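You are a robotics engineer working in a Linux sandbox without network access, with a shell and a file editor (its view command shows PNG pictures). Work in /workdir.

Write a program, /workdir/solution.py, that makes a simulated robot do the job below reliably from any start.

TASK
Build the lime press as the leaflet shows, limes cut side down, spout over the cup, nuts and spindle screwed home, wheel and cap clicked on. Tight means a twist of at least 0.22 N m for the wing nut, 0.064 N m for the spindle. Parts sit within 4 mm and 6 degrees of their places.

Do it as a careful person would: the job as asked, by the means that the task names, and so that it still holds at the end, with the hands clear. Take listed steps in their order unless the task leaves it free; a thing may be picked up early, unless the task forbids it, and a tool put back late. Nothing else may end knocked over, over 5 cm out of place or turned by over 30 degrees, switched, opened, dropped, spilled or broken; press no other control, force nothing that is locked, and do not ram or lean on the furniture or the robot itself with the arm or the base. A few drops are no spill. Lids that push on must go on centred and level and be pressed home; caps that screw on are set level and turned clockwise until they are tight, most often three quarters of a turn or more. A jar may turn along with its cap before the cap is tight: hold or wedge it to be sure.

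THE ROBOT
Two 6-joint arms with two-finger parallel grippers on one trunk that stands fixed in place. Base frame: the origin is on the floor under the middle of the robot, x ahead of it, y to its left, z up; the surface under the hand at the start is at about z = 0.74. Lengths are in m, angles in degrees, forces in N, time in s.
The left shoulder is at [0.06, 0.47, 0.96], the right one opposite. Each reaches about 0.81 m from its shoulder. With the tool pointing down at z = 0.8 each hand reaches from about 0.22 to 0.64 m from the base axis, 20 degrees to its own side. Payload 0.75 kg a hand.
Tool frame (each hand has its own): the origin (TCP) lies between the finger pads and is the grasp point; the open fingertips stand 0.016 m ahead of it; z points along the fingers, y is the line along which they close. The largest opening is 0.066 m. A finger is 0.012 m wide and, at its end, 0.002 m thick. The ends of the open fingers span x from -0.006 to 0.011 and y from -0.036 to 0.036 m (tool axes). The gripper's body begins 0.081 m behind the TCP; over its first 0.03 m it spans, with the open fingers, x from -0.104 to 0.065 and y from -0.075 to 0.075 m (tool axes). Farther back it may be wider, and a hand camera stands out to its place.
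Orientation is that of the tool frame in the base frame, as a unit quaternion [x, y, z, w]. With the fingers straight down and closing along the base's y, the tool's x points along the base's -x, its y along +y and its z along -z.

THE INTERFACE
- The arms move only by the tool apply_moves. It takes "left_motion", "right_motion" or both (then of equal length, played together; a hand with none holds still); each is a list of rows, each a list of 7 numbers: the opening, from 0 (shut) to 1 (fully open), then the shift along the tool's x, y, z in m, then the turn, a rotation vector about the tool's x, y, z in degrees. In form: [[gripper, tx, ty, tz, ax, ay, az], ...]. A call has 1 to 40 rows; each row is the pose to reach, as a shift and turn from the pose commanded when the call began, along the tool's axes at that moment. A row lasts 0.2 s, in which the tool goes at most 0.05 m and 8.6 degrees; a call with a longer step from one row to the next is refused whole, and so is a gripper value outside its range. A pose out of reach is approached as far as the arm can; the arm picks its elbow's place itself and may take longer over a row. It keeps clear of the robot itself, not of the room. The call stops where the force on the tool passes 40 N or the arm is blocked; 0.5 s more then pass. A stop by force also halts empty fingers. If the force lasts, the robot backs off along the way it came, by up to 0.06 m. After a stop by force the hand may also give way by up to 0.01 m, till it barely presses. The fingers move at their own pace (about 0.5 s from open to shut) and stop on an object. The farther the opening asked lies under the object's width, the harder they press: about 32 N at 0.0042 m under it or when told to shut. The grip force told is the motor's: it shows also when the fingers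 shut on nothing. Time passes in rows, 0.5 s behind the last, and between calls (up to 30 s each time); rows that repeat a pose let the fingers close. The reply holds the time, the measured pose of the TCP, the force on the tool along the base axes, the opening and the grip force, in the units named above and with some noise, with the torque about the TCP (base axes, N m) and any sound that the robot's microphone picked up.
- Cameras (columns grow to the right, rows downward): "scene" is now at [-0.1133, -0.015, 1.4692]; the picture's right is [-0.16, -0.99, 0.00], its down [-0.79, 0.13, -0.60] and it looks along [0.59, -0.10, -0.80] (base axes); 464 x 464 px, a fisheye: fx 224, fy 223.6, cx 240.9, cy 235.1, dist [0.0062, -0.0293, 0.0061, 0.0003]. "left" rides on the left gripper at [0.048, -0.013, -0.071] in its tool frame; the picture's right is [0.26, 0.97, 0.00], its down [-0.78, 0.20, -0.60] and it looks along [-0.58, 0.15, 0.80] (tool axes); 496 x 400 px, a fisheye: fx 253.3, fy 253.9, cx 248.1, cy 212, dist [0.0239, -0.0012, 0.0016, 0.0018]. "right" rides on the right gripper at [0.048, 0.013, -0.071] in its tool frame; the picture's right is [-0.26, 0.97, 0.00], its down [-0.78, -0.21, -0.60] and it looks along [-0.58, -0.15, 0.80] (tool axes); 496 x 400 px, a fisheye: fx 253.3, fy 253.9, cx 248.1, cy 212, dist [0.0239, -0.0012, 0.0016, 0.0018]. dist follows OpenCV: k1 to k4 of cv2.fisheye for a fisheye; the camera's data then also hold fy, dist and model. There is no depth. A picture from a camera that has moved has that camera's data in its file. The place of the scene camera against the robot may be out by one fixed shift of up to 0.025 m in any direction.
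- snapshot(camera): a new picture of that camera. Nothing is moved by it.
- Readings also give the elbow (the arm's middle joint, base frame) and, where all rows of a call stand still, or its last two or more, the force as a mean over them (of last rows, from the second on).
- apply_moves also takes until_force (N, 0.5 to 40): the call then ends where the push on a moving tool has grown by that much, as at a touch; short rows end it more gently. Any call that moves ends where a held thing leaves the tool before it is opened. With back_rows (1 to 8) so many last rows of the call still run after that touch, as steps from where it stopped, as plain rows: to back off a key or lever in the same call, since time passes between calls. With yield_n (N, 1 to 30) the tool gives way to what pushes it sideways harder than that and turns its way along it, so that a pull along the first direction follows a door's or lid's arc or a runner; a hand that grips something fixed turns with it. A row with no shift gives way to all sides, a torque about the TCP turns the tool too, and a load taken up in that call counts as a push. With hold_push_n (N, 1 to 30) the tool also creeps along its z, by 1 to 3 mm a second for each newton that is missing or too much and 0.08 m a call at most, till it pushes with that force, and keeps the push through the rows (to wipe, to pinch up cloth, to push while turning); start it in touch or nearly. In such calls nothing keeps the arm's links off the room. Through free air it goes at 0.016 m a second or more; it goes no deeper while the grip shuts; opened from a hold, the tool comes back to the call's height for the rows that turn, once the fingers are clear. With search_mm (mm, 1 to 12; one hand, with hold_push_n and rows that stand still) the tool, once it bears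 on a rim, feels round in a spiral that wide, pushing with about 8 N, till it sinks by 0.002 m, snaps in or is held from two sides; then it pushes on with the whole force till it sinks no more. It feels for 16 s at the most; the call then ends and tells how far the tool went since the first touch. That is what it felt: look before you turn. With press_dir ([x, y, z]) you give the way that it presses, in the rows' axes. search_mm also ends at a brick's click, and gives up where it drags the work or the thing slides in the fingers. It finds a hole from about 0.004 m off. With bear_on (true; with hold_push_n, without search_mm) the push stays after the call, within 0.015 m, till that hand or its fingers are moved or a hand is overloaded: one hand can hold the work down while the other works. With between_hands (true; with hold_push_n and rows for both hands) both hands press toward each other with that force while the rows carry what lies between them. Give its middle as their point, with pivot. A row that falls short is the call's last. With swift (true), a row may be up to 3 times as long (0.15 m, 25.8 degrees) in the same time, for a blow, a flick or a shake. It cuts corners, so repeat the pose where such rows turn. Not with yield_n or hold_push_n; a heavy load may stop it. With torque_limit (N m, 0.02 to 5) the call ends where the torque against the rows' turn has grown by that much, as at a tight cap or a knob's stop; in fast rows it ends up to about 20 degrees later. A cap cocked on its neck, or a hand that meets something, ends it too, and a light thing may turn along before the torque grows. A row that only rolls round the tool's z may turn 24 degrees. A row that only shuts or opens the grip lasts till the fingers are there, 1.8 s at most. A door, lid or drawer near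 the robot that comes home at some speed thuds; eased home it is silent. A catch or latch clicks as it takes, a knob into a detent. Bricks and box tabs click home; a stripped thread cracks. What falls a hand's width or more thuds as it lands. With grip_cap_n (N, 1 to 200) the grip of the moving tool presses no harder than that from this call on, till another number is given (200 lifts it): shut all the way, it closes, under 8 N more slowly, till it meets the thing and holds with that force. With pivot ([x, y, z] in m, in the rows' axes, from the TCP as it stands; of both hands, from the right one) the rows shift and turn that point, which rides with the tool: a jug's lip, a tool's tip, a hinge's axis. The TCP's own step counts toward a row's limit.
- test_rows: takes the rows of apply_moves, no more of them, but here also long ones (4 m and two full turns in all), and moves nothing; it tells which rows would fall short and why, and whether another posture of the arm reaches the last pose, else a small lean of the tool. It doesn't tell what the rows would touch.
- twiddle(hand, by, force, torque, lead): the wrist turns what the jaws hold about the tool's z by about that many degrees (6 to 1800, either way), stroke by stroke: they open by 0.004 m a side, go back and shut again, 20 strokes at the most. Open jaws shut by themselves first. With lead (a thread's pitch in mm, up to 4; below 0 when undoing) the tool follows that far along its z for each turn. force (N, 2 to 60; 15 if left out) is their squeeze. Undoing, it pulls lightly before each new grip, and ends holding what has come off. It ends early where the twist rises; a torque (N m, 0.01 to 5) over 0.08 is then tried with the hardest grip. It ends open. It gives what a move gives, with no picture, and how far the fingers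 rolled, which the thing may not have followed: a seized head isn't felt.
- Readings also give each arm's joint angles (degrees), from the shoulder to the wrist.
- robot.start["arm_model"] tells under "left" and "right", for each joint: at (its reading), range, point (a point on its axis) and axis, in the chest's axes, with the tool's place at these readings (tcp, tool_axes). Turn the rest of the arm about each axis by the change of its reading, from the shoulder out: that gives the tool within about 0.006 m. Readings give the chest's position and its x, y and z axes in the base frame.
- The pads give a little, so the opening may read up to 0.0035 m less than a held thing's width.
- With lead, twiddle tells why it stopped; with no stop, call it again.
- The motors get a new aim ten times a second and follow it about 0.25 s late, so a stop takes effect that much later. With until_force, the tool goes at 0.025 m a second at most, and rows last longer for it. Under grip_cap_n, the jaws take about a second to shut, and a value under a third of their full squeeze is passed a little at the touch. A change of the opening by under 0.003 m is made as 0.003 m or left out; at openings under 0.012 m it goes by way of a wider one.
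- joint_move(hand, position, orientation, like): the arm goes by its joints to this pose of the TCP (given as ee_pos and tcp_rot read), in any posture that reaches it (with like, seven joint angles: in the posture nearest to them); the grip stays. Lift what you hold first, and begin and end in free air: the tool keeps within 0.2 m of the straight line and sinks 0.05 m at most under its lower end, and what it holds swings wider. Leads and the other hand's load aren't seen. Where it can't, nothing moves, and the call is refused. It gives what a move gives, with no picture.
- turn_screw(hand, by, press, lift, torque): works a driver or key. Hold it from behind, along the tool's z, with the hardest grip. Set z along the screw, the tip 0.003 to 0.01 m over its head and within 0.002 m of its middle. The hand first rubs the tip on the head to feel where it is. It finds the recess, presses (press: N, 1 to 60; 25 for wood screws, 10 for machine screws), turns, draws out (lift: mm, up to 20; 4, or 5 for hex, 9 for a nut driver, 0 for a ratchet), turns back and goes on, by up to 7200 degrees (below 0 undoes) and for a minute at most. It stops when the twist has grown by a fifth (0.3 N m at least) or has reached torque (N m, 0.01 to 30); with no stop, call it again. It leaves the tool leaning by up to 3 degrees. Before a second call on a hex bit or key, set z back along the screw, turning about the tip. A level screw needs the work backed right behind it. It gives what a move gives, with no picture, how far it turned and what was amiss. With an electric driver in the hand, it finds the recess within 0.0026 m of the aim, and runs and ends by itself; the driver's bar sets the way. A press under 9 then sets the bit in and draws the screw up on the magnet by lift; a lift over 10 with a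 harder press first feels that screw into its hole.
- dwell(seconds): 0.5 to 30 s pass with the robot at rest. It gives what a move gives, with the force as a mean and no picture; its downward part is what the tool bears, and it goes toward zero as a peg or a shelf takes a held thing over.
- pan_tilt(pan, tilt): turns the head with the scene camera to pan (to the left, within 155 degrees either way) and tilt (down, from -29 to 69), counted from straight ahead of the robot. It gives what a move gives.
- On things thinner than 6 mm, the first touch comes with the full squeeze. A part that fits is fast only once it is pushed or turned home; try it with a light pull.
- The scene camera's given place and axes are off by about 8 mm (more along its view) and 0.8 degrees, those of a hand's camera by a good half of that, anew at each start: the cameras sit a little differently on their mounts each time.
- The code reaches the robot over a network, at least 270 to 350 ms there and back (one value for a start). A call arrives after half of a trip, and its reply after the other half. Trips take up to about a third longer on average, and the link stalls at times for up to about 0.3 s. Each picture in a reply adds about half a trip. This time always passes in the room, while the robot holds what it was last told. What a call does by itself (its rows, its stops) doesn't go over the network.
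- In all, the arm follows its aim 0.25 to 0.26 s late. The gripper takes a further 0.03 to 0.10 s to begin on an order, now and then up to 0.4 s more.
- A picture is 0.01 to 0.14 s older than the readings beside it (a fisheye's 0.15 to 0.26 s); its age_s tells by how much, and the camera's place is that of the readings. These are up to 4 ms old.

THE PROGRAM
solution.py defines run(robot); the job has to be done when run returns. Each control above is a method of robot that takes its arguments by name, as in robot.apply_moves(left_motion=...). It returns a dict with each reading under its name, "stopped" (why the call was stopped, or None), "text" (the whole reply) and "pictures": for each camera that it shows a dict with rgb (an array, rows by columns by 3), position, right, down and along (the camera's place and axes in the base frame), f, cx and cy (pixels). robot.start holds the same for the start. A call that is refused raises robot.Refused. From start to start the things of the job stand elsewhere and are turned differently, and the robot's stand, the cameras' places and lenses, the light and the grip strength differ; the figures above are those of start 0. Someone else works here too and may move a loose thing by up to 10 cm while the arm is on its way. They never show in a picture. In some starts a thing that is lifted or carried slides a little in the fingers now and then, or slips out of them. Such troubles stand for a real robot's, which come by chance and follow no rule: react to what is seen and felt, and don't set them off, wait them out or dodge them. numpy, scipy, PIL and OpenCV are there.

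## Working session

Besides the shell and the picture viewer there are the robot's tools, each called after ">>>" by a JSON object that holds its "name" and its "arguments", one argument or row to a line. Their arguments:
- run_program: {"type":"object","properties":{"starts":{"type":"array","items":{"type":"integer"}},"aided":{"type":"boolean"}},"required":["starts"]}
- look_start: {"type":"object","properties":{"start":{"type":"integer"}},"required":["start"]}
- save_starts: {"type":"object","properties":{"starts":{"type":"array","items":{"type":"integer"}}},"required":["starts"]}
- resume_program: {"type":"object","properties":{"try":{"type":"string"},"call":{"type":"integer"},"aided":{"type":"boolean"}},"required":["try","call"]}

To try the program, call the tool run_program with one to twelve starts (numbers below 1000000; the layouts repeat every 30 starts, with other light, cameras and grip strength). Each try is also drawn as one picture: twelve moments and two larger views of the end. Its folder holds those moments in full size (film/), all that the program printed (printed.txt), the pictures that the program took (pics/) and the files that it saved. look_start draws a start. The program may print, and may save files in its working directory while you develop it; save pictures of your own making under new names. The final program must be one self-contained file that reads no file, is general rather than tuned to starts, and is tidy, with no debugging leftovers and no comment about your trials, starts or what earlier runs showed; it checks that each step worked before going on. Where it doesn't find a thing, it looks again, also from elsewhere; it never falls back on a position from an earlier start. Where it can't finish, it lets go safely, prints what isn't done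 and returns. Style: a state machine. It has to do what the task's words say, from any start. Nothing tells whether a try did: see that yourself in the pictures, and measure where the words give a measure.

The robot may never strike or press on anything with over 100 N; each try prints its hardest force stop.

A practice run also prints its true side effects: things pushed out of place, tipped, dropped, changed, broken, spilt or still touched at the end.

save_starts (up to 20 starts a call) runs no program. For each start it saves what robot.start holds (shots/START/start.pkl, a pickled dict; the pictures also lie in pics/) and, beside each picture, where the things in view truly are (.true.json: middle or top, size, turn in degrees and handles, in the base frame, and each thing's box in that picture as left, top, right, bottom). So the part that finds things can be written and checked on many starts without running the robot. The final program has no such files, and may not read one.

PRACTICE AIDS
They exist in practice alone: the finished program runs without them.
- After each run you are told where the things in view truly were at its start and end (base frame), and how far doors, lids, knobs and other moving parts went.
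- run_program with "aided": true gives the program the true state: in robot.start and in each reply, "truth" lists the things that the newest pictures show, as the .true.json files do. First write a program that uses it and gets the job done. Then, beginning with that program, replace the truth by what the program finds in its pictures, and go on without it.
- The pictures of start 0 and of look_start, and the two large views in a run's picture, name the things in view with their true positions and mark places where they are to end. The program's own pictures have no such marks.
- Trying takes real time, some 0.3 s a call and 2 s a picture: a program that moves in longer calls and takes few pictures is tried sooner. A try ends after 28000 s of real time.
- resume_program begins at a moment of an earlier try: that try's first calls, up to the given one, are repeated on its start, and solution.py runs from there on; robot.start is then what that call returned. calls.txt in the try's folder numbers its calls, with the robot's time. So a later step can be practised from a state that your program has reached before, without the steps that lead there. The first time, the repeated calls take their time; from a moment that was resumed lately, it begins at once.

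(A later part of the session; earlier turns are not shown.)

```bash
cd /workdir; cat src/80_job*
```

```text
# ---------------------------------------------------------------- the job, as a state machine

SURVEY = [(0.30, 0.40, 0.96, 0, 0, 0), (0.45, 0.43, 0.87, 35, 0, -20), (0.54, 0.40, 0.96, 0, 12, 0),
          (0.42, 0.36, 0.90, -95, 0, 0), (0.47, 0.24, 1.0, -15, 8, 0), (0.36, 0.27, 0.99, -30, -15, 20),
          (0.30, 0.12, 1.0, -20, 0, 0), (0.36, 0.04, 1.02, -50, 25, 0)]
EVERYTHING = [name for name in KINDS for _ in range(COUNTS.get(name, 1))]
AROUND = np.array([(1, 0, 0), (0, 1, 0), (-0.6, 0, 0), (0, -1, 0)]) * 0.13
HOPS = np.array([(0, 0), (0, 0), (1, 0), (-1, 0), (0, 1), (0, -1), (2, 0), (-2, 0),
                 (1, 1), (-1, -1), (1, -1), (-1, 1)]) * 0.9 * MM
WEIGHTS = {"lime": (0.8, 0.8, 0), "plate": (0.55, 0.55, 1), "pan": (0.6, 0.6, 1)}
MOST_TROUBLES, MOST_TRIES, MOST_NUDGES = 30, 5, 4


class Job(Cell):
    """Each state does one step, checks it and returns the next state."""

    def __init__(self, robot):
        super().__init__(robot)
        self.views, self.leads, self.transfer, self.way = [], [], None, None
        self.lost, self.rejected, self.suspect, self.pan_in_doubt, self.sure = None, None, None, False, SURE
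        self.troubles, self.nudges, self.tries, self.mishaps, self.doubts = 0, 0, Counter(), Counter(), []

    def run(self):
        state = self.survey
        while state:
            state = self.step(state)

    def step(self, state):
        try:
            return state()
        except (Failed, self.robot.Refused, ValueError, IndexError) as trouble:
            print(f"{state.__name__}: {trouble}")
            self.note(trouble, state)
        if self.troubles < MOST_TROUBLES + 4:
            return self.recover
        return self.report if state in (self.abandon, self.finish) else self.abandon

    def note(self, trouble, state):
        """Draws the lessons from a step that failed."""
        self.troubles += 5 if state == self.recover else 1
        self.pan_in_doubt = self.pan_in_doubt or bool(self.transfer and self.transfer.seat)
        if self.transfer:
            self.mishaps[self.transfer.arm, self.transfer.grasp] += 1
        if isinstance(trouble, Lost) and not trouble.thing.seat:
            self.forget(trouble.thing)
        if isinstance(trouble, Blocked):
            trouble.arm.snags.append(trouble.arm.tool)
            self.suspect = np.array([*trouble.arm.tool[:2, 3], TABLE])
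        elif state == self.choose:
            self.forget_snags()

    def forget_snags(self):
        for arm in self.arms:
            arm.snags.clear()

    def recover(self):
        """Gets the hands clear after trouble and puts down what is still held."""
        for arm in self.arms:
            if arm.grip == 0 and not self.held:
                arm.set_opening(arm.opening + 2 * TIGHT_GAP)
            if arm.tool[2, 3] < TABLE + 0.26:
                self.lift(arm, 0.03)
        if not self.held:
            return self.choose
        terrain = self.terrain()
        staging = staging_frames(self.held, self.arms, terrain.maps[0] > 0, self.area)
        self.transfer = plan_put_down(self.transfer, terrain, staging)
        return self.put_down

    def abandon(self):
        """Lowers what is still held until it bears on something and lets go of it there."""
        if self.held:
            self.bear_down(self.transfer.arm, 0.35, step=8 * MM)
            self.let_go(self.transfer.arm, TIGHT_GAP, 0.05)
        return self.finish

    def review(self):
        """Looks whether the loose things round a place where a hand was blocked still lie where they did."""
        spot, self.suspect = self.suspect, None
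        near = [thing for thing in self.loose() if length((thing.middle - spot)[:2]) < 0.2]
        views = self.look_at(spot, 0.28) if near else []
        for thing in near if views else []:
            if judge(replace(thing), views, self.besides(thing)) < SURE and self.inspect(thing) < SEEN:
                self.forget(thing)
        return self.choose

    def loose(self):
        return [thing for thing in self.things if not thing.seat and thing.name not in (*FIXTURES, "base")]

    def forget(self, thing):
        """Notes where to look for a thing that is gone: at its place, around there, and all over the table."""
        self.things.remove(thing)
        if thing.points[:, 2].min() > support_under(thing, self.things) + 0.012:
            thing.kind.reckon_with_falls()
        self.lost, self.rejected, self.sure = thing, None, SURE
        spot = thing.middle - max(self.terrain().gaps(thing.middle), 0) * Z
        self.leads = [[spot, spot], np.array([*spot[:2], TABLE]) + AROUND, self.all_over()]

    def all_over(self):
        (x0, y0), (_, y1) = self.area
        return [np.array([x, y, TABLE]) for y in np.linspace(y0 + 0.05, y1 - 0.1, 6) for x in (x0 + 0.07, x0 + 0.28)]

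    def search(self):
        """Takes new pictures of the next places where missing things may be; each time a fainter fit will do."""
        self.views, self.sure = [], max(self.sure - 0.025, DOUBTFUL + 0.01)
        for spot in self.leads.pop(0):
            self.views += self.look_at(spot, 0.22, 1, [view.frame[:3, 2] for view in self.views[-1:]])
        return self.locate

    def missing(self):
        names = list(EVERYTHING)
        for thing in self.things:
            names.remove(thing.name)
        return names

    def survey(self):
        """Looks the table over with both hand cameras and calibrates the arms by these pictures."""
        for arm in self.arms:
            arm.jump(arm.solve(parking(arm)))
        self.views = []
        for arm in self.arms:
            for x, y, z, yaw, lean, roll in SURVEY:
                if z > 0.98 > arm.tool[2, 3]:
                    self.go(arm, shifted(arm.tool, 0.08 * Z), 0.02, rest=0)
                axes = pointing_down(yaw * arm.sign * DEG, lean * DEG, roll * arm.sign * DEG)
                self.go(arm, pose((x, y * arm.sign, z), axes), 0.03, rest=3)
                self.views.append(arm.look())
            self.go(arm, parking(arm), 0.03)
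        calibrate(self.arms, self.views)
        self.area[0, 0] = table_edge(self.views)
        return self.locate

    def locate(self):
        """Finds what is missing in the latest views and takes a close look at what is doubtful."""
        if self.lost and self.views:
            self.find_again(self.lost)
        found = find(self.missing(), self.views, self.things, self.area[0, 0]) if self.views else []
        first = not self.things
        self.things += found
        if first and found:
            sideways = np.concatenate([thing.points[:, 1] for thing in found])
            self.area = np.array([[self.area[0, 0], sideways.min()], [0.76, sideways.max() + 0.17]])
            self.leads = [self.all_over()]
        for thing in found:
            if thing.score < 0.3 and thing.name not in (*FIXTURES, "base") and self.inspect(thing) < self.sure:
                self.things.remove(thing)
        for thing in self.things:
            if thing.seat and "base" in [thing.name for thing in found]:
                thing.frame = thing.seat.on(self.base)
        return self.choose

    def find_again(self, thing):
        """Looks for a lost thing where it was last and in its seat."""
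        self.lost, seat = None, self.next_seat()
        rivals = [((explore if thing.kind.small else judge)(thing, self.views, self.things), thing)]
        if seat and seat.name == thing.name and self.named("base"):
            seated = Thing(thing.name, seat.on(self.base))
            rivals.append((judge(seated, self.views, self.things), seated))
        score, best = max(rivals, key=lambda rival: rival[0])
        if score > self.sure:
            self.things.append(best)

    def next_seat(self):
        return next((seat for seat in SEATS if not any(thing.seat is seat for thing in self.things)), None)

    def barred(self):
        return any(bar.seat for bar in self.named("crossbar"))

    def choose(self):
        """Decides on the next step."""
        self.transfer = None
        if self.pan_in_doubt and not self.barred():
            for pan in self.named("pan"):
                pan.seat = None
        seat, self.pan_in_doubt = self.next_seat(), False
        if seat is None or self.troubles > MOST_TROUBLES or self.tries[seat] >= MOST_TRIES:
            return self.finish
        for thing in self.named(seat.name) if self.named("base") else []:
            if not thing.seat and (state := self.finish_seating(thing, seat)):
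                return state
        if self.suspect is not None:
            return self.review
        if self.leads and set(self.missing()) - set(FIXTURES):
            return self.search
        loose = [thing for thing in self.named(seat.name) if not thing.seat]
        if not loose or not self.named("base"):
            self.tries[seat] += 2
            self.leads = [self.all_over()]
            return self.search
        if self.nudges and seat.name in ("lime", "sleeve", "spindle"):
            return self.centre
        if seat is SEATS[0] and (state := self.clear_site()):
            return state
        return self.plan(min(loose, key=lambda thing: length(seat.offset(thing, self.base))), seat)

    def clear_site(self):
        """The next step, if one is left, of those that come before building: the base is brought within reach, and
        parts that are in its way, or that the growing press would cut off from the arms, are moved."""
        base, arms = self.base, self.arms
        for thing in self.loose():
            settle(thing, self.things)
        if self.way is None and not np.isfinite(base_awkwardness(base.frame, arms[0])):
            self.way = plan_drag(base, self.things, arms, self.area)
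        for thing in self.loose():
            later = terrain_in_turn(thing.name, base.frame if self.way is None else self.way[-1], self.things, arms)
            cut_off = self.tries[thing.name] < MOST_TRIES and not can_take(thing, arms, later)
            in_the_way = self.way is not None and swept(self.way, thing.points).any()
            if in_the_way or cut_off and can_take(thing, arms, self.terrain(thing)):
                self.tries[thing.name] += 1
                return self.plan(thing, next(seat for seat in SEATS if seat.name == thing.name), later)
        return None if self.way is None else self.drag

    def finish_seating(self, thing, seat):
        """The state that goes on with a thing that is already about in its seat, if there is one."""
        offset = seat.offset(thing, self.base)
        if length(offset[:2]) > 5 or thing.frame[2, 2] < 0.96:
            return None
        if thing.name in THREADS and -5 < offset[2] < seat.entry:
            state = self.regrip
        elif abs(offset[2]) < 4 and thing is not self.rejected:
            state = self.check
        elif abs(offset[2]) < 3 and thing.name == "pan" and thing.frame[:3, 0] @ self.base.frame[:3, 0] > 0.5:
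            state = self.turn_pan
        else:
            return None
        self.tries[seat] += state != self.check
        self.transfer = Transfer(self.arms[0], thing, seat)
        return state

    def plan(self, thing, seat, later=None):
        """Plans a thing's next transfer: toward its seat, or to where it can wait to be taken in a later terrain.
        A nut that no grasp fits as it lies is taken as if it lay otherwise; the closing fingers turn it."""
        if thing.name == "pan":
            self.sight_spout(thing)
        settle(thing, self.things)
        terrain = self.terrain(thing)
        if rocks(thing):
            frames = np.array([thing.frame, *[levelled(thing, [rest], np.pi) for rest in LYING_NUT]])
            thing.frame = frames[within_reach(thing.name, frames, self.arms, terrain).argmax()]
        taken = (terrain.maps[0] > 0) | (self.way is not None and swept_cells(self.way))
        staging = staging_frames(thing, self.arms, taken, self.area)
        if later:
            staging = staging[within_reach(thing.name, staging, self.arms, later)]
        self.transfer = plan_transfer(thing, seat, self.base, self.arms, terrain, staging, self.mishaps, not later)
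        return self.pick

    def drag(self):
        """Slides the base by its two rods to where the left arm reaches all of it from above."""
        way, self.way, base = self.way, None, self.base
        _, holds = rod_holds(way, self.arms, self.terrain(base))
        if holds is None:
            raise Failed("the rods can't be reached")
        tools = []
        for arm, hold in zip(self.arms, holds):
            arm.grip = 0.5
            self.travel(arm, shifted(base.frame @ hold, 0.05 * Z), alone=arm is self.arms[0])
            self.track_press([arm.look()], freedom(8, 3, 0.7, 2))
            tools.append(base.frame @ hold)
        for arm, tool in zip(self.arms, tools):
            self.ease(arm, tool, (8, 0), 1.5 * MM)
            arm.shut()
        stopped = any(abs(arm.opening - 7.6 * MM) > 3 * MM for arm in self.arms)
        steps = slide(way[0], way[-1], 30) @ inverse(way[0])
        steps = np.array([steps[0]] * 4 + [*steps] + [steps[-1]] * 3)
        steps[1:-1, 2, 3] += np.minimum(0.005 * np.minimum(np.arange(1, 36), np.arange(35, 0, -1) * 2), 0.018)
        stopped = stopped or move_both(self.arms, [steps @ tool for tool in tools])
        if not stopped:
            base.frame = way[-1]
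        for arm in self.arms:
            arm.set_opening(0.03)
        for arm in self.arms:
            self.lift(arm, 0.05, rest=2)
        self.track_press([self.arms[0].look()], freedom(8, 3, 0.7, 3))
        self.park(self.arms[1])
        return self.choose

    def pick(self):
        self.grip()
        self.lift(self.transfer.arm, 0.025, 0.008)
        return self.insert if self.transfer.seat else self.put_down

    def approach(self, shift=np.zeros(3)):
        """Looks at the thing from two places and sets the open fingers about it; gives the hand's pose."""
        arm, thing, grasp = self.transfer.arm, self.transfer.thing, self.transfer.grasp
        hold, planned = self.transfer.start_turn @ grasp.tool, thing.frame
        tool = shifted(planned @ hold, shift)
        up = (Z - tool[2, 1] * tool[:3, 1]) / (1 - tool[2, 1] ** 2)
        over = (thing.points[:, 2].max() - carry(tool, FINGER_END * MM * Z)[2] + 0.01) * up
        terrain, q = self.terrain(thing), arm.solve(tool)[None]
        gap = max(np.linspace(TIGHT_GAP, FINGER_GAP, 4), key=lambda gap: min(
            gap, (terrain.room(arm, q, hand_points(opening_for(grasp, gap)))[0] + 2) * MM))
        spin, aloft, fits = (0.3, 0.08, 1) if thing.name == "pan" else (8, 0, 2)
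        spreads = [freedom(8, 2, 0.5, spin), freedom(8, 4, 8, spin)][:fits]
        arm.grip, arm.snapped = 1.0, False
        self.travel(arm, self.beside(arm, shifted(tool, over), 0.015, aloft))
        views = [arm.look()]
        if refit(thing, views, self.things, *spreads, resting=True) < SEEN:
            thing.frame = planned
        arm.grip = opening_for(grasp, gap) / FULL_OPENING
< truncated lines 302-315 >
...4, up)
        self.touch(arm, tool)
        if length((arm.tool - tool)[:3, 3]) > (6.5 + 2 * self.mishaps[arm, grasp]) * MM:
            raise Blocked(arm, f"doesn't get round the {thing.name}")
        return tool

    def grip(self):
        arm, thing, grasp = self.transfer.arm, self.transfer.thing, self.transfer.grasp
        self.approach()
        before = arm.tool
        arm.shut(grasp.squeeze)
        if not grasp.holds(arm, 7 * MM if thing.name == "lime" else 4 * MM):
            raise Lost(thing, "isn't gripped")
        self.in_hand = inverse(before) @ thing.frame @ self.transfer.start_turn
        self.in_hand[1, 3] -= carry(self.in_hand, carry(grasp.tool, (PAD_MIDDLE * MM, 0, 0.01)))[1]
        self.held, self.gripped, self.rejected, thing.seat = thing, self.in_hand, None, None

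    def let_go(self, arm, gap, rise):
        """Opens the fingers a little and draws the hand straight up."""
        thing, self.held = self.held, None
        thing.frame = arm.tool @ self.in_hand
        arm.set_opening(min(max(arm.opening, self.transfer.grasp.width) + 2 * gap, FULL_OPENING))
        self.go(arm, shifted(arm.tool, rise * Z), 0.01, rest=3)

    def put_down(self):
        """Sets the held thing on a free place of the table."""
        arm, thing = self.transfer.arm, self.held
        spin = rotation_vector((self.transfer.grasp.tool @ self.in_hand)[:3, :3])[2]
        goal = self.transfer.goal @ pose(axes=turn(Z, spin))
        self.travel(arm, shifted(goal @ inverse(self.in_hand), 0.025 * Z))
        self.look_past_held(arm)
        tool = goal @ inverse(self.in_hand)
        self.ease(arm, tool, [6], 3 * MM, 0.005)
        self.touch(arm, shifted(tool, (1.5 if rocks(thing) else -1.5) * MM * Z))
        self.let_go(arm, TIGHT_GAP, 0.04)
        thing.frame = goal
        if refit(thing, [arm.look()], self.things, freedom(5, 2, 2, 12), resting=True) < SEEN:
            raise Lost(thing)
        return self.choose

    def aim_at_seat(self, views, spread):
        """The frame that the held thing is to get, by fresh fits of the press and of the part it goes into."""
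        seat = self.transfer.seat
        self.track_press(views, spread)
        goal = seat.on(self.base) @ self.transfer.end_turn
        for guide in self.named(seat.guide):
            home, top = guide.seat.on(self.base), guide.kind.corners[:, 2].max() * Z
            start = guide.frame = pose(carry(guide.frame, top), swung(guide.frame[:3, :3], home[:3, 2])) @ pose(-top)
            if refit(guide, views, self.besides(self.held), freedom(1.5, 0.7, 0.3, 0.3)) < SURE:
                guide.frame = start
            goal[:2, 3] += (carry(guide.frame, top) - carry(home, top))[:2]
        return goal

    def insert(self):
        """Brings the held thing over its seat, lines it up by sight and lowers it in."""
        arm, thing, seat = self.transfer.arm, self.held, self.transfer.seat

        def tool(height, shift=np.zeros(3)):
            return goal @ pose(height * MM * Z) @ inverse(self.in_hand) @ pose(shift)

        self.tries[seat] += 1
        goal = seat.on(self.base) @ self.transfer.end_turn
        self.travel(arm, self.beside(arm, tool(seat.entry + 10), 0.018))
        views = [self.look_past_held(arm)]
        goal = self.aim_at_seat(views, freedom(8, 4, 0.7, 2))
        probe = max(seat.release, seat.entry - 5)
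        inside = seat.release + 2 if thing.name in THREADS else (seat.entry + probe) / 2
        for count, hop in enumerate(HOPS):
            shift = np.array([*hop, 0])
            self.go(arm, tool(seat.entry + 9), 0.008, rest=3, level_first=count == 0)
            views = [views[0], self.look_past_held(arm)]
            goal = self.aim_at_seat(views, freedom(1.5, 1.5, 0.4, 0.5))
            self.ease(arm, tool(seat.entry, shift), (5.5, 2.5), seat.play * 0.55 * MM)
            home = tool(seat.release - 1, shift)
            self.touch(arm, tool(probe - 1, shift))
            if thing.name in THREADS:
                self.bear_down(arm, probe * MM)
            if self.height_over(goal, arm) < inside * MM or arm.snapped:
                break
        else:
            raise Failed(f"the {thing.name} doesn't go in")
        if thing.name in THREADS:
            askew = self.in_hand @ GRASPS[thing.name][0].tool
            in_line = length(askew[:3, 3]) < 3.5 * MM and angle_between(askew[:3, 2], Z) < 6 * DEG
            return self.screw if in_line else self.regrip
        if probe > seat.release:
            self.work_down(arm, home)
        if thing.name in PUSH_FITS:
            return self.click
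        self.let_go(arm, RELEASE_GAP if thing.name == "lime" else TIGHT_GAP, (seat.entry - seat.release + 25) * MM)
        return self.check

    def height_over(self, goal, arm):
        """How high the held thing is over a frame, counting what it has given way in the fingers on the way down."""
        thing, was, score = self.held, self.in_hand, self.held.score
        self.look_past_held(arm)
        if thing.score < min(0.55 * score, SEEN):
            raise Failed(f"the {thing.name} has shifted in the fingers")
        feet = thing.kind.corners[thing.kind.corners[:, 2] < 1.5 * MM]
        before, after = inverse(goal) @ arm.tool @ np.array([was, self.in_hand])
        return before[2, 3] + max((carry(after, feet) - carry(before, feet))[:, 2].max() - 1 * MM, 0)

    def turn_pan(self):
        """Takes the seated pan by its spout and swings that over the cup."""
        arm, pan, seat = self.transfer.arm, self.transfer.thing, self.transfer.seat
        costs, _ = grasp_costs(arm, "spout", slide(pan.frame, seat.on(self.base), 3), self.terrain(pan))
        self.transfer.grasp = GRASPS["spout"][costs.max(0).argmin()]
        self.grip()
        self.held, goal = None, pose(pan.frame[:3, 3], self.base.frame[:3, :3])
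        self.move(arm, arm.solve(slide(pan.frame, goal, 15) @ inverse(self.in_hand)), rest=2, free=False)
        self.held = pan
        self.let_go(arm, TIGHT_GAP, 0.05)
        return self.check

    def centre(self):
        """Looks whether the ring or the plate, which lie loose, has crept off the press's axis. Under the crossbar
        only the ring can be reached, and it takes the plate along."""
        arm, self.nudges = self.arms[0], self.nudges - 1
        views = self.look_at(carry(self.base.frame, 0.12 * Z), 0.16)
        self.track_press(views, freedom(3, 2, 0.5, 1))
        ways = {}
        for thing in [thing for name in NUDGES for thing in self.named(name) if thing.seat]:
            before = thing.frame
            if refit(thing, views, self.things, freedom(4, 1, 0.5, 0.3), resting=True) < SURE:
                thing.frame = before
            ways[thing] = (thing.seat.on(self.base) - thing.frame)[:3, 3] * [1, 1, 0]
        least = 1.6 * MM
        if self.barred() and length(ways.popitem()[1]) > 2.6 * MM:
            least = 1 * MM
        for thing, way in ways.items():
            hold, goal = NUDGES[thing.name], shifted(thing.frame, way)
            costs, turns = grasp_costs(arm, hold, goal[None], self.terrain(thing), FINGER_GAP, along=unit(way))
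            best = costs[0].argmin()
            if length(way) > least and np.isfinite(costs[0, best]):
                self.transfer = Transfer(arm, thing, thing.seat, GRASPS[hold][best], symmetries(hold)[turns[0, best]])
                return self.nudge
        self.nudges = 0
        return self.choose

    def nudge(self):
        """Pushes a loose part onto the axis by closing the fingers, without a squeeze, where it should be."""
        arm, thing, seat, grasp = self.transfer.arm, self.transfer.thing, self.transfer.seat, self.transfer.grasp
        tool = self.approach((seat.on(self.base) - thing.frame)[:3, 3] * [1, 1, 0])
        self.ease(arm, tool, [0], 0.7 * MM)
        for gap in (0.5 * MM, FINGER_GAP):
            arm.set_opening(opening_for(grasp, gap))
        self.lift(arm, 0.025)
        thing.frame[:2, 3] = seat.on(self.base)[:2, 3]
        return self.choose

    def click(self):
        """Pushes the held wheel or cap onto the spindle's pin until it snaps on."""
        arm, thing, seat = self.transfer.arm, self.held, self.transfer.seat
        self.bear_down(arm, 5 * MM, PUSH_FITS[thing.name], 3 * MM)
        arm.relax()
        if not arm.snapped:
            thing.frame = seat.on(self.base) @ pose(2 * MM * Z)
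            score = refit(thing, [arm.look()], self.things, freedom(2, 4, 3, 1))
            if score < SURE or seat.offset(thing, self.base)[2] > 5:
                raise Failed(f"the {thing.name} doesn't go on")
            self.in_hand = inverse(arm.tool) @ thing.frame
        self.let_go(arm, TIGHT_GAP, 0.035)
        return self.check if arm.snapped else self.press

    def press(self):
        """Presses with the fingertips on a wheel or cap that the grip was too weak to push home."""
        arm, thing = self.transfer.arm, self.transfer.thing
        refit(thing, [arm.look()], self.things, freedom(2, 4, 2, 1))
        top = np.array([*thing.middle[:2], thing.points[:, 2].max()])
        tool = pose(top, swung(arm.tool[:3, :3], -Z)) @ pose(np.array([-PAD_MIDDLE, 0, -FINGER_END]) * MM)
        arm.set_opening(13 * MM if thing.name == "wheel" else 0)
        self.ease(arm, tool, (14, 3), 0.7 * MM)
        self.bear_down(arm, 0.012, 34, 3 * MM)
        arm.relax()
        self.go(arm, shifted(arm.tool, 0.025 * Z))
        return self.check

    def regrip(self):
        """Takes hold, along its axis, of a part that stands in its thread."""
        arm, thing, seat = self.transfer.arm, self.transfer.thing, self.transfer.seat
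        if self.held:
            self.let_go(arm, FINGER_GAP, 0.045)
        grasp, turns = GRASPS[thing.name][0], symmetries(thing.name)
        thing.frame[:3, :3] = swung(thing.frame[:3, :3], Z)
        rolls = arm.solve(thing.frame @ turns @ grasp.tool)[:, 5]
        self.transfer = Transfer(arm, thing, seat, grasp, turns[np.abs(rolls + 80 * DEG).argmin()])
        self.grip()
        return self.screw

    def screw(self):
        """Turns a nut or the spindle down its thread, stroke by stroke, until the twist tells that it is tight."""
        arm, thing, grasp = self.transfer.arm, self.transfer.thing, self.transfer.grasp
        thread, self.held, twists = THREADS[thing.name], None, 0
        for count in range(thread.strokes):
            resisted = self.stroke(max(thread.sweep / 2 - arm.wanted[5], 0), 14 * DEG, thread.tight)
            if not grasp.holds(arm, 4 * MM):
                raise Lost(thing, "isn't gripped")
            if count == 0:
                thing.frame = arm.tool @ self.in_hand
            arm.grip = thread.opening / FULL_OPENING
            arm.roll(-np.pi * (arm.wanted[5] > 60 * DEG) if resisted else -thread.sweep, 23 * DEG)
            if resisted or count % 3 == 0:
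                self.follow_thread(arm, thing, grasp)
            if resisted and self.stroke(70 * DEG, 2 * DEG, 1.5 * thread.tight):
                twists += 1
                if grasp.holds(arm, 1.4 * MM * twists):
                    arm.set_opening(thread.opening)
                    self.lift(arm, 0.03, rest=3)
                    return self.check
        raise Failed(f"the {thing.name} doesn't get tight")

    def stroke(self, angle, step, torque):
        """Shuts the fingers and turns a threaded part; tells whether the twist has grown by a torque."""
        arm, thing = self.transfer.arm, self.transfer.thing
        lead, start, arm.grip = THREADS[thing.name].pitch / (2 * np.pi), arm.motor[5], 0
        stopped = arm.roll(angle, step, lead * angle, torque_limit=torque)
        turned = arm.motor[5] - start
        thing.frame = thing.frame @ pose(-lead * turned * Z, turn(Z, -turned))
        return bool(stopped)

    def follow_thread(self, arm, thing, grasp):
        """Looks how far a threaded part has got and sets the open fingers about it anew."""
        self.regain_aim(arm)
        views = [arm.look()]
        self.track_press(views, freedom(2, 1.5, 0.4, 0.5))
        thing.frame[:2, 3] = self.transfer.seat.on(self.base)[:2, 3]
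        reckoned = thing.frame
        if refit(thing, views, self.things, freedom(1, 2, 0.5, 12), freedom(1, 6, 0.5, 20), resting=True) < SEEN:
            thing.frame = reckoned
        tools = thing.frame @ symmetries(thing.name) @ grasp.tool
        tool = tools[(tools[:, :3, 0] @ arm.tool[:3, 0]).argmax()]
        for _ in range(3):
            self.go(arm, pose(tool[:3, 3], swung(tool[:3, :3], -Z)), 0.002, rest=1)
            if length((arm.tool - tool)[:3, 3]) < 1.6 * MM:
                break
        arm.relax()

    def check(self):
        """Looks whether the thing sits in its seat."""
        arm, thing, seat = self.transfer.arm, self.transfer.thing, self.transfer.seat
        if thing.name == "pan":
            views = self.sight_spout(thing)
        elif self.transfer.grasp is None:
            views = self.look_at(thing.middle, 0.16)
        else:
            arm.set_opening(FULL_OPENING)
            views = [arm.look()]
            self.travel(arm, self.beside(arm, arm.tool, 0.005))
            views.append(arm.look())
        self.track_press(views, freedom(3, 2, 0.5, 1))
        goal = seat.on(self.base) @ self.transfer.end_turn
        if thing.name in THREADS:
            goal[:3, :3] = swung(thing.frame[:3, :3], goal[:3, 2])
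        spin, lift = 13 if thing.name == "nut" else 1, 1.2 if thing.name == "lime" else 6
        spreads = freedom(2, 1.2, 0.7, spin), freedom(5, lift, 6, 3)
        start = thing.frame = thing.frame if thing.name == "pan" else goal
        if refit(thing, views, self.things, *spreads, resting=True) < SEEN:
            thing.frame = start
            if refit(thing, self.look_at(thing.middle, 0.16), self.things, *spreads, resting=True) < SEEN:
                raise Lost(thing)
        off = inverse(goal) @ thing.frame
        miss = length(off[:3, 3] * WEIGHTS.get(thing.name, 1)) / (3 * MM)
        miss = max(miss, length(rotation_vector(off[:3, :3]) * [1, 1, thing.name != "nut"]) / (4 * DEG))
        if thing.name in PUSH_FITS:
            miss = 0 if arm.snapped else max(miss, 1)
        if miss < 1 or miss < 2 and self.tries[seat] > 2:
            thing.seat, self.pan_in_doubt = seat, thing.name in ("sieve", "plate")
            self.forget_snags()
            self.nudges = MOST_NUDGES if thing.name in ("sieve", "plate", "nut") else self.nudges
            self.doubts += [f"the {thing.name} may not be quite home"] * bool(miss >= 1)
        else:
            self.rejected = thing
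        return self.choose

    def finish(self):
        for arm in self.arms:
            self.park(arm)
        return self.report

    def report(self):
        undone = [seat.name for seat in SEATS if not any(thing.seat is seat for thing in self.things)]
        print(*([f"not done: {', '.join(undone)}"] if undone else ["the press is built"]), *self.doubts, sep="; ")


def run(robot):
    Job(robot).run()
```

```bash
cd /workdir; sed -n 295,320p src/80_job.py; cat src/70_cell.py; cat /tmp/t29.py
```

```text
        spreads = [freedom(8, 2, 0.5, spin), freedom(8, 4, 8, spin)][:fits]
        arm.grip, arm.snapped = 1.0, False
        self.travel(arm, self.beside(arm, shifted(tool, over), 0.015, aloft))
        views = [arm.look()]
        if refit(thing, views, self.things, *spreads, resting=True) < SEEN:
            thing.frame = planned
        arm.grip = opening_for(grasp, gap) / FULL_OPENING
        self.go(arm, shifted(tool, over + (thing.frame - planned)[:3, 3] * [1, 1, 0]), rest=3, level_first=True)
        views.append(arm.look())
        spreads = [freedom(3, 2.5, 0.5, spin), freedom(4, 4, 6, spin)][:fits]
        if refit(thing, views, self.things, *spreads, resting=True) < SEEN or is_gone(thing, views[1], self.things):
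            thing.frame = planned
            raise Lost(thing)
        if angle_between(planned[2, :3], thing.frame[2, :3]) > 13 * DEG:
            settle(thing, self.things)
            if not rocks(thing) or can_take(thing, self.arms, terrain):
                raise Failed(f"the {thing.name} lies otherwise than it seemed")
            thing.frame = levelled(thing, [planned[:3, :3]], np.pi)
        tool = shifted(thing.frame @ hold, shift - 1.2 * MM * rocks(thing) * Z)
        self.ease(arm, tool, [over[2] / MM - 4], max(gap - 2.5 * MM - length(shift), 1 * MM), 0.004, up)
        self.ease(arm, tool, [4], 1.3 * MM, 0.004, up)
        self.touch(arm, tool)
        if length((arm.tool - tool)[:3, 3]) > (6.5 + 2 * self.mishaps[arm, grasp]) * MM:
            raise Blocked(arm, f"doesn't get round the {thing.name}")
        return tool



# ---------------------------------------------------------------- the work cell: moving and looking

SIGHT = unit(np.array([-0.3, 0, 0.95]))
SEEN = 0.2


def levelled(thing, rests=(), within=26 * DEG):
    """A thing's frame, turned about its middle into the nearest way to rest unless it is far from any."""
    rests = rests or thing.kind.rests + LYING_NUT * (thing.name == "nut")
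    ups = (np.array(rests)[:, 2] @ symmetries(thing.name)[:, :3, :3]).reshape(-1, 3) @ thing.frame[:3, :3].T
    up = ups[ups[:, 2].argmax()]
    if angle_between(up, Z) > within:
        return thing.frame
    return pose(thing.middle, swing(up, Z) @ thing.frame[:3, :3]) @ pose(-thing.kind.middle)


def settle(thing, others):
    """Levels a thing that seems a little tilted, and raises it if it seems sunk into what it lies on."""
    thing.frame = levelled(thing)
    thing.frame = shifted(thing.frame, np.clip(support_under(thing, others) - thing.points[:, 2].min(), 0, 0.008) * Z)


def rocks(thing):
    """Whether a thing is a nut on its side, which may have rolled onto either wing or tipped onto both."""
    return thing.name == "nut" and abs(thing.frame[2, 2]) < 0.7


def refit(thing, views, others, *spreads, resting=False):
    """Fits a thing anew to close views and gives the score. Of several spreads, a wider one has to fit clearly
    better; the first may take a thing to rest level. A round thing keeps its turn about its axis."""
    near = neighbours(thing, others)
    if thing.name == "lime":
        spreads = [spread * [1, 1, 1, 0.02, 0.02, 0.02] for spread in spreads]
    trials = [(thing.frame, spread, 0.025 * index) for index, spread in enumerate(spreads)]
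    if resting:
        starts = [levelled(thing)]
        if rocks(thing):
            starts += [levelled(thing, [rest], np.pi) for rest in LYING_NUT]
        elif thing.name == "nut":
            starts += [starts[0] @ pose(axes=turn(Z, yaw * DEG)) for yaw in (25, 50)]
        trials[:1] = [(start, spreads[0], 0.01 * (index > 0)) for index, start in enumerate(starts)]
    fits = [fit_pose(thing.kind, start, views, spread, near) for start, spread, _ in trials]
    frame, score = fits[np.argmax([fit[1] - trial[2] for fit, trial in zip(fits, trials)])]
    if len(symmetries(thing.name)) > 2:
        frame[:3, :3] = swung(thing.frame[:3, :3], frame[:3, 2])
    thing.frame = frame
    return score


def is_gone(thing, view, others):
    """Whether a view that should show a thing's edges doesn't."""
    _, score = fit_pose(thing.kind, thing.frame, [view], freedom(1, 1, 0.3, 0.3), neighbours(thing, others), ())
    return 0 < score < SEEN / 2


def fit_press(press, views, loose, spread):
    """The frame and score of the base, the first of the press's things. The others, which have some play, only
    serve to find it and to tell a true fit from a chance one."""
    base, whole, fine = press[0], Group(press), freedom(1.2, 1, 0.2, 0.3)
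    trials = [(base.kind, base.frame, np.minimum(spread, freedom(2.5, 2, 0.4, 0.5)), loose + press[1:]),
              (whole, levelled(base), spread, loose)]
    if len(press) == 1:
        trials.append((whole, base.frame, freedom(20, 3, 0.7, 8), loose))
    starts = [fit_pose(shape, frame, views, room, blockers)[0] for shape, frame, room, blockers in trials]
    fits = [fit_pose(base.kind, start, views, fine, loose + whole.placed(start)[1:], ()) for start in starts]
    return max(fits, key=lambda fit: fit[1] + fit_pose(whole, fit[0], views, fine, loose, ())[1])


class Cell:
    """The arms and what is known of the things on the table."""

    def __init__(self, robot):
        self.robot = robot
        self.arms = [Arm(robot, "left"), Arm(robot, "right")]
        self.things, self.area = [], WORK_AREA.copy()
        self.held, self.in_hand, self.gripped = None, None, None

    def named(self, name):
        return [thing for thing in self.things if thing.name == name]

    @property
    def base(self):
        return self.named("base")[0]

    def besides(self, *things):
        return [thing for thing in self.things if thing not in things]

    def terrain(self, *without):
        return Terrain(self.besides(self.held, *without), self.arms)

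    def move(self, arm, path, rest=1, free=True):
        """Follows postures; a stop, an emptied hand or a touch in what should be free air is trouble."""
        width = arm.opening
        stopped = arm.follow(path, rest, free)
        if self.held and arm.grip == 0:
            self.held.frame = arm.tool @ self.in_hand
            if arm.opening < max(width - 6 * MM, 0.8 * MM):
                dropped, self.held = self.held, None
                raise Lost(dropped, "has slipped out of the fingers")
        if stopped:
            raise Blocked(arm, f"was stopped: {stopped}")
        if free and arm.force[2] > 1.6 * BEARING and (arm.tool - arm.tool_at(path[-1]))[2, 3] > 2 * MM:
            raise Blocked(arm)

    def go(self, arm, tool, step=0.015, rest=2, level_first=False):
        self.move(arm, arm.line(arm.tool, tool, step, level_first), rest=rest)
        if rest and length((arm.tool - tool)[:3, 3]) > 13 * MM:
            raise Blocked(arm)

    def ease(self, arm, tool, heights, within, step=0.002, up=Z):
        """Comes down through heights (mm) over a pose in small steps, each of which corrects the one before."""
        for height in heights:
            goal = shifted(tool, height * MM * up)
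            self.go(arm, goal, step, rest=1)
        for _ in range(4):
            if length((arm.tool - goal)[:2, 3]) < within or arm.force[2] > BEARING:
                break
            self.go(arm, goal, step, rest=1)

    def touch(self, arm, tool, step=0.002, rest=2):
        """Moves toward a pose that something may be in the way of."""
        self.move(arm, arm.line(arm.intended, tool, step), rest=rest, free=False)

    def work_down(self, arm, tool):
        """Lowers the held thing to a pose; where it catches on the way, it is circled there under a light push."""
        self.touch(arm, tool, 0.005)
        for radius in (2 * MM, 3.5 * MM):
            height, share = (arm.tool - tool)[2, 3], np.linspace(0, 1, 25)
            if height > 7 * MM:
                circling = turn(Z, 6 * np.pi * share) @ (radius * X) + np.outer(height + (1 - 6 * share) * MM, Z)
                self.move(arm, arm.solve(shifted(tool, circling)), free=False)
                self.touch(arm, tool, 0.005)

    def bear_down(self, arm, most, force=BEARING, step=2.5 * MM):
        """Lowers the hand in steps until it presses with a force, has sunk so far, or something has snapped on."""
        top = arm.tool
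        for depth in np.arange(step, most + force / STIFFNESS, step):
            if arm.force[2] > force or arm.snapped or (top - arm.tool)[2, 3] > most:
                break
            self.touch(arm, shifted(top, -depth * Z), step / 2, rest=1)

    def lift(self, arm, least, step=0.01, rest=0):
        """Draws the hand up until it and its load are above whatever lies under them."""
        gap = self.terrain().gaps(carry(arm.tool, self.load(arm)), 1).min()
        low, rise = arm.tool[2, 3], np.clip(0.008 - gap, least, 0.11)
        heights = np.linspace(low, low + rise, int(rise / step) + 2)[1:]
        self.move(arm, [raised(arm, arm.q, height) for height in heights], rest=rest)

    def load(self, arm):
        """Points of the hand and of what it holds, in the tool frame."""
        points = hand_points(arm.opening)
        if self.held and arm.grip == 0:
            surface = self.held.kind.points
            points = np.concatenate([points, carry(self.in_hand, surface[::len(surface) // 300 + 1])])
        return points

    @staticmethod
    def regain_aim(arm):
        """Makes the aim of an arm that was stopped known again, a little higher up."""
        if arm.adrift:
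            arm.jump(raised(arm, arm.q, arm.tool[2, 3] + 0.008))

    def travel(self, arm, tool, alone=True):
        """Takes an arm to a tool pose over everything in the way, the other arm being parked first."""
        if alone:
            self.park(self.arms[arm is self.arms[0]])
        self.regain_aim(arm)
        self.move(arm, route(arm, arm.q, arm.solve(tool), self.terrain(), self.load(arm)), rest=3)

    def park(self, arm):
        if length(arm.tool[:3, 3] - parking(arm)[:3, 3]) > 0.03:
            self.travel(arm, parking(arm), alone=False)

    def beside(self, arm, tool, rise, aloft=0):
        """A pose above a tool pose and to one side, for a second angle of view, with a free way across; where the
        arm can, it is higher by so much again."""
        sides = np.array([(0, 0.03, 0), (0, -0.03, 0), (0.025, 0, 0), (-0.025, 0, 0), (0, 0, 0)]) @ tool[:3, :3].T
        terrain, points, options = self.terrain(), np.concatenate([self.load(arm), hand_points(0)]), []
        for side, extra in itertools.product(sides * [1, 1, 0], (0, 0.02, 0.045, 0.08)):
            tools = shifted(tool, np.outer((1, 0.5, 0), side) + (rise + extra) * Z)
            q, cost = posture_cost(arm, tools, 0)
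            if np.isfinite(cost).all():
                cramped = 40 / (terrain.room(arm, q, points).min() + 1.001)
                options.append((cost[0] + cramped + 100 * abs(extra - aloft) + 130 * (0.03 - length(side)), tools[0]))
        return min(options, key=lambda option: option[0], default=(0, tool))[1]

    def look_at(self, point, distance, count=2, avoid=()):
        """Pictures of a point, from directions that differ from each other and from those to avoid."""
        axes = pointing_down(np.arange(0, 360, 20)[:, None] * DEG, np.array([-20, -5, 10, 25, 40]) * DEG)
        axes, terrain, options = axes.reshape(-1, 3, 3), self.terrain(), []
        hand = hand_points(FULL_OPENING) + 8 * MM * Z
        for arm, farther in itertools.product(self.arms, (0, 0.05, 0.1)):
            tools = pose(point - axes @ (SIGHT * (distance + farther) + arm.mount[:3, 3]), axes)
            q, cost = posture_cost(arm, tools, 0)
            able = np.flatnonzero(np.isfinite(cost))
            for index in able[terrain.room(arm, q[able], hand) == MARGINS[-1]]:
                line = point + np.linspace(0.015, distance + farther, 60)[:, None] * -(axes[index] @ SIGHT)
                options.append((cost[index] + 30 * farther + 4 * (terrain.gaps(line).min() < 0), arm, tools[index]))
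        views, rays = [], list(avoid)
        while options and len(views) < count:
            _, arm, tool = min(options, key=lambda option: option[0] + sum(
                8 * max(1 - angle_between(option[2][:3, :3] @ SIGHT, ray) / (40 * DEG), 0) for ray in rays))
            options = [option for option in options if option[1] is arm]
            arm.grip = 1.0
            self.travel(arm, tool)
            views.append(arm.look())
            rays.append(tool[:3, :3] @ SIGHT)
        return views

    def inspect(self, thing):
        """Finds from near by how a thing lies that is about at its known place, and gives the fit's score."""
        views = self.look_at(thing.middle, 0.13 + thing.kind.radius)
        if views:
            thing.score = judge(thing, views, self.things)
        if views and thing.score < SURE and thing.kind.small:
            thing.score = explore(thing, views, self.things)
        return thing.score

    def sight_spout(self, pan):
        """Finds from some way off how the pan lies and where its spout points."""
        views = self.look_at(carry(pan.frame, np.array([0.085, 0, 0.026])), 0.2)
        if refit(pan, views, self.things, freedom(4, 1.5, 0.5, 3), freedom(8, 6, 5, 3), resting=True) > SEEN:
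            aim_spout(pan, views, self.things)
        if refit(pan, views, self.things, freedom(1.5, 1, 0.5, 3)) < SEEN:
            raise Lost(pan)
        return views

    def track_press(self, views, spread):
        """Fits the base anew and takes what is built on it along; a held part may hide too much of it for that."""
        base, built = self.base, [thing for thing in self.things if thing.seat]
        frame, score = fit_press([base, *built], views, neighbours(base, self.besides(self.held, *built)), spread)
        if score > SEEN:
            for thing in built:
                thing.frame = frame @ inverse(base.frame) @ thing.frame
            base.frame = frame
        elif not built and not self.held:
            raise Lost(base)

    def look_past_held(self, arm):
        """A picture, by which it is fitted how the held thing lies in the hand: as it was gripped, or has slid."""
        thing, view, fits = self.held, arm.look(), []
        slide = self.in_hand @ inverse(self.gripped)
        slid = length(slide[:3, 3]) > 3.5 * MM or length(rotation_vector(slide[:3, :3])) > 5 * DEG
        for grip in (self.gripped, self.in_hand)[:1 + slid]:
            thing.frame = view.tool @ grip
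            axes, lever = view.tool[:3, :3], thing.middle - carry(view.tool, np.array([PAD_MIDDLE, 0, 10]) * MM)
            about_pads = np.block([[axes, np.cross(axes.T, lever).T], [0 * axes, axes]]) * np.repeat([MM, DEG], 3)
            spreads = about_pads * (2.5, 1.2, 1.5, 2, 3, 2.5), about_pads * (7, 2, 7, 6, 20, 8)
            fits.append((refit(thing, [view], [], *spreads), thing.frame))
        thing.score, frame = max(fits, key=lambda fit: fit[0])
        if thing.score > SEEN:
            self.in_hand = inverse(view.tool) @ frame
        thing.frame = view.tool @ self.in_hand
        view.load = [Thing(thing.name, thing.frame)]
        return view


def parking(arm):
    return pose((0.3, 0.4 * arm.sign, 1.03), pointing_down())


def move_both(arms, paths):
    """Takes both arms along tool poses together."""
    rows = {}
    for arm, tools in zip(arms, paths):
        aims = arm.aims_for(arm.solve(np.array([*tools, tools[-1], tools[-1]])))
        rows[f"{arm.side}_motion"] = arm.rows(arm.tool_at(arm.aim), arm.tool_at(np.array(aims)))
        arm.aim = aims[-1]
    reply = arms[0].robot.apply_moves(**rows)
    for arm in arms:
        arm.take_reading(reply)
        if reply["stopped"]:
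            arm.lose_aim()
    return reply["stopped"]
import sys; sys.path.insert(0,'/workdir')
from ck import *
import dev, fitview as fv
run=sys.argv[1];print(cks(run)[:12])
def cls(fr):
    if fr[2,2]>.8: return 'U'
    return f"{np.degrees(np.arccos(fr[2,2])):.0f}/{np.degrees(np.arctan(-fr[2,1]/fr[2,0])):+.0f}"
spot=np.array(eval(sys.argv[3]))
for n in eval(sys.argv[2]):
    job=load(run,n)
    for nut in job.named('nut'):
        if length(nut.middle[:2]-spot)>.03: continue
        f=nut.frame;terr=job.terrain(nut);print(n,nut.middle.round(3),cls(f),'axis yaw',round(np.degrees(bearing(f[:3,2]))),'base',job.base.frame[:2,3].round(3))
        for rest in LYING_NUT:
            nut.frame=f;nut.frame=levelled(nut,[rest],np.pi);settle(nut,job.things);line='   '+cls(nut.frame)
            for arm in job.arms:
                for gap in (TIGHT_GAP,TIGHT_GAP-6*MM):
                    c=grasp_costs(arm,'nut',nut.frame[None],terr,gap)[0][0];g=GRASPS['nut'][c.argmin()]
                    line+=f' | {arm.side[0]} w{g.width/MM:.0f} {c.min():.0f}/{np.isfinite(c).sum()}'
                c=grasp_costs(arm,'nut',nut.frame[None],Terrain([],job.arms))[0][0];line+=f' free {np.isfinite(c).sum()}'
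            print(line)
```

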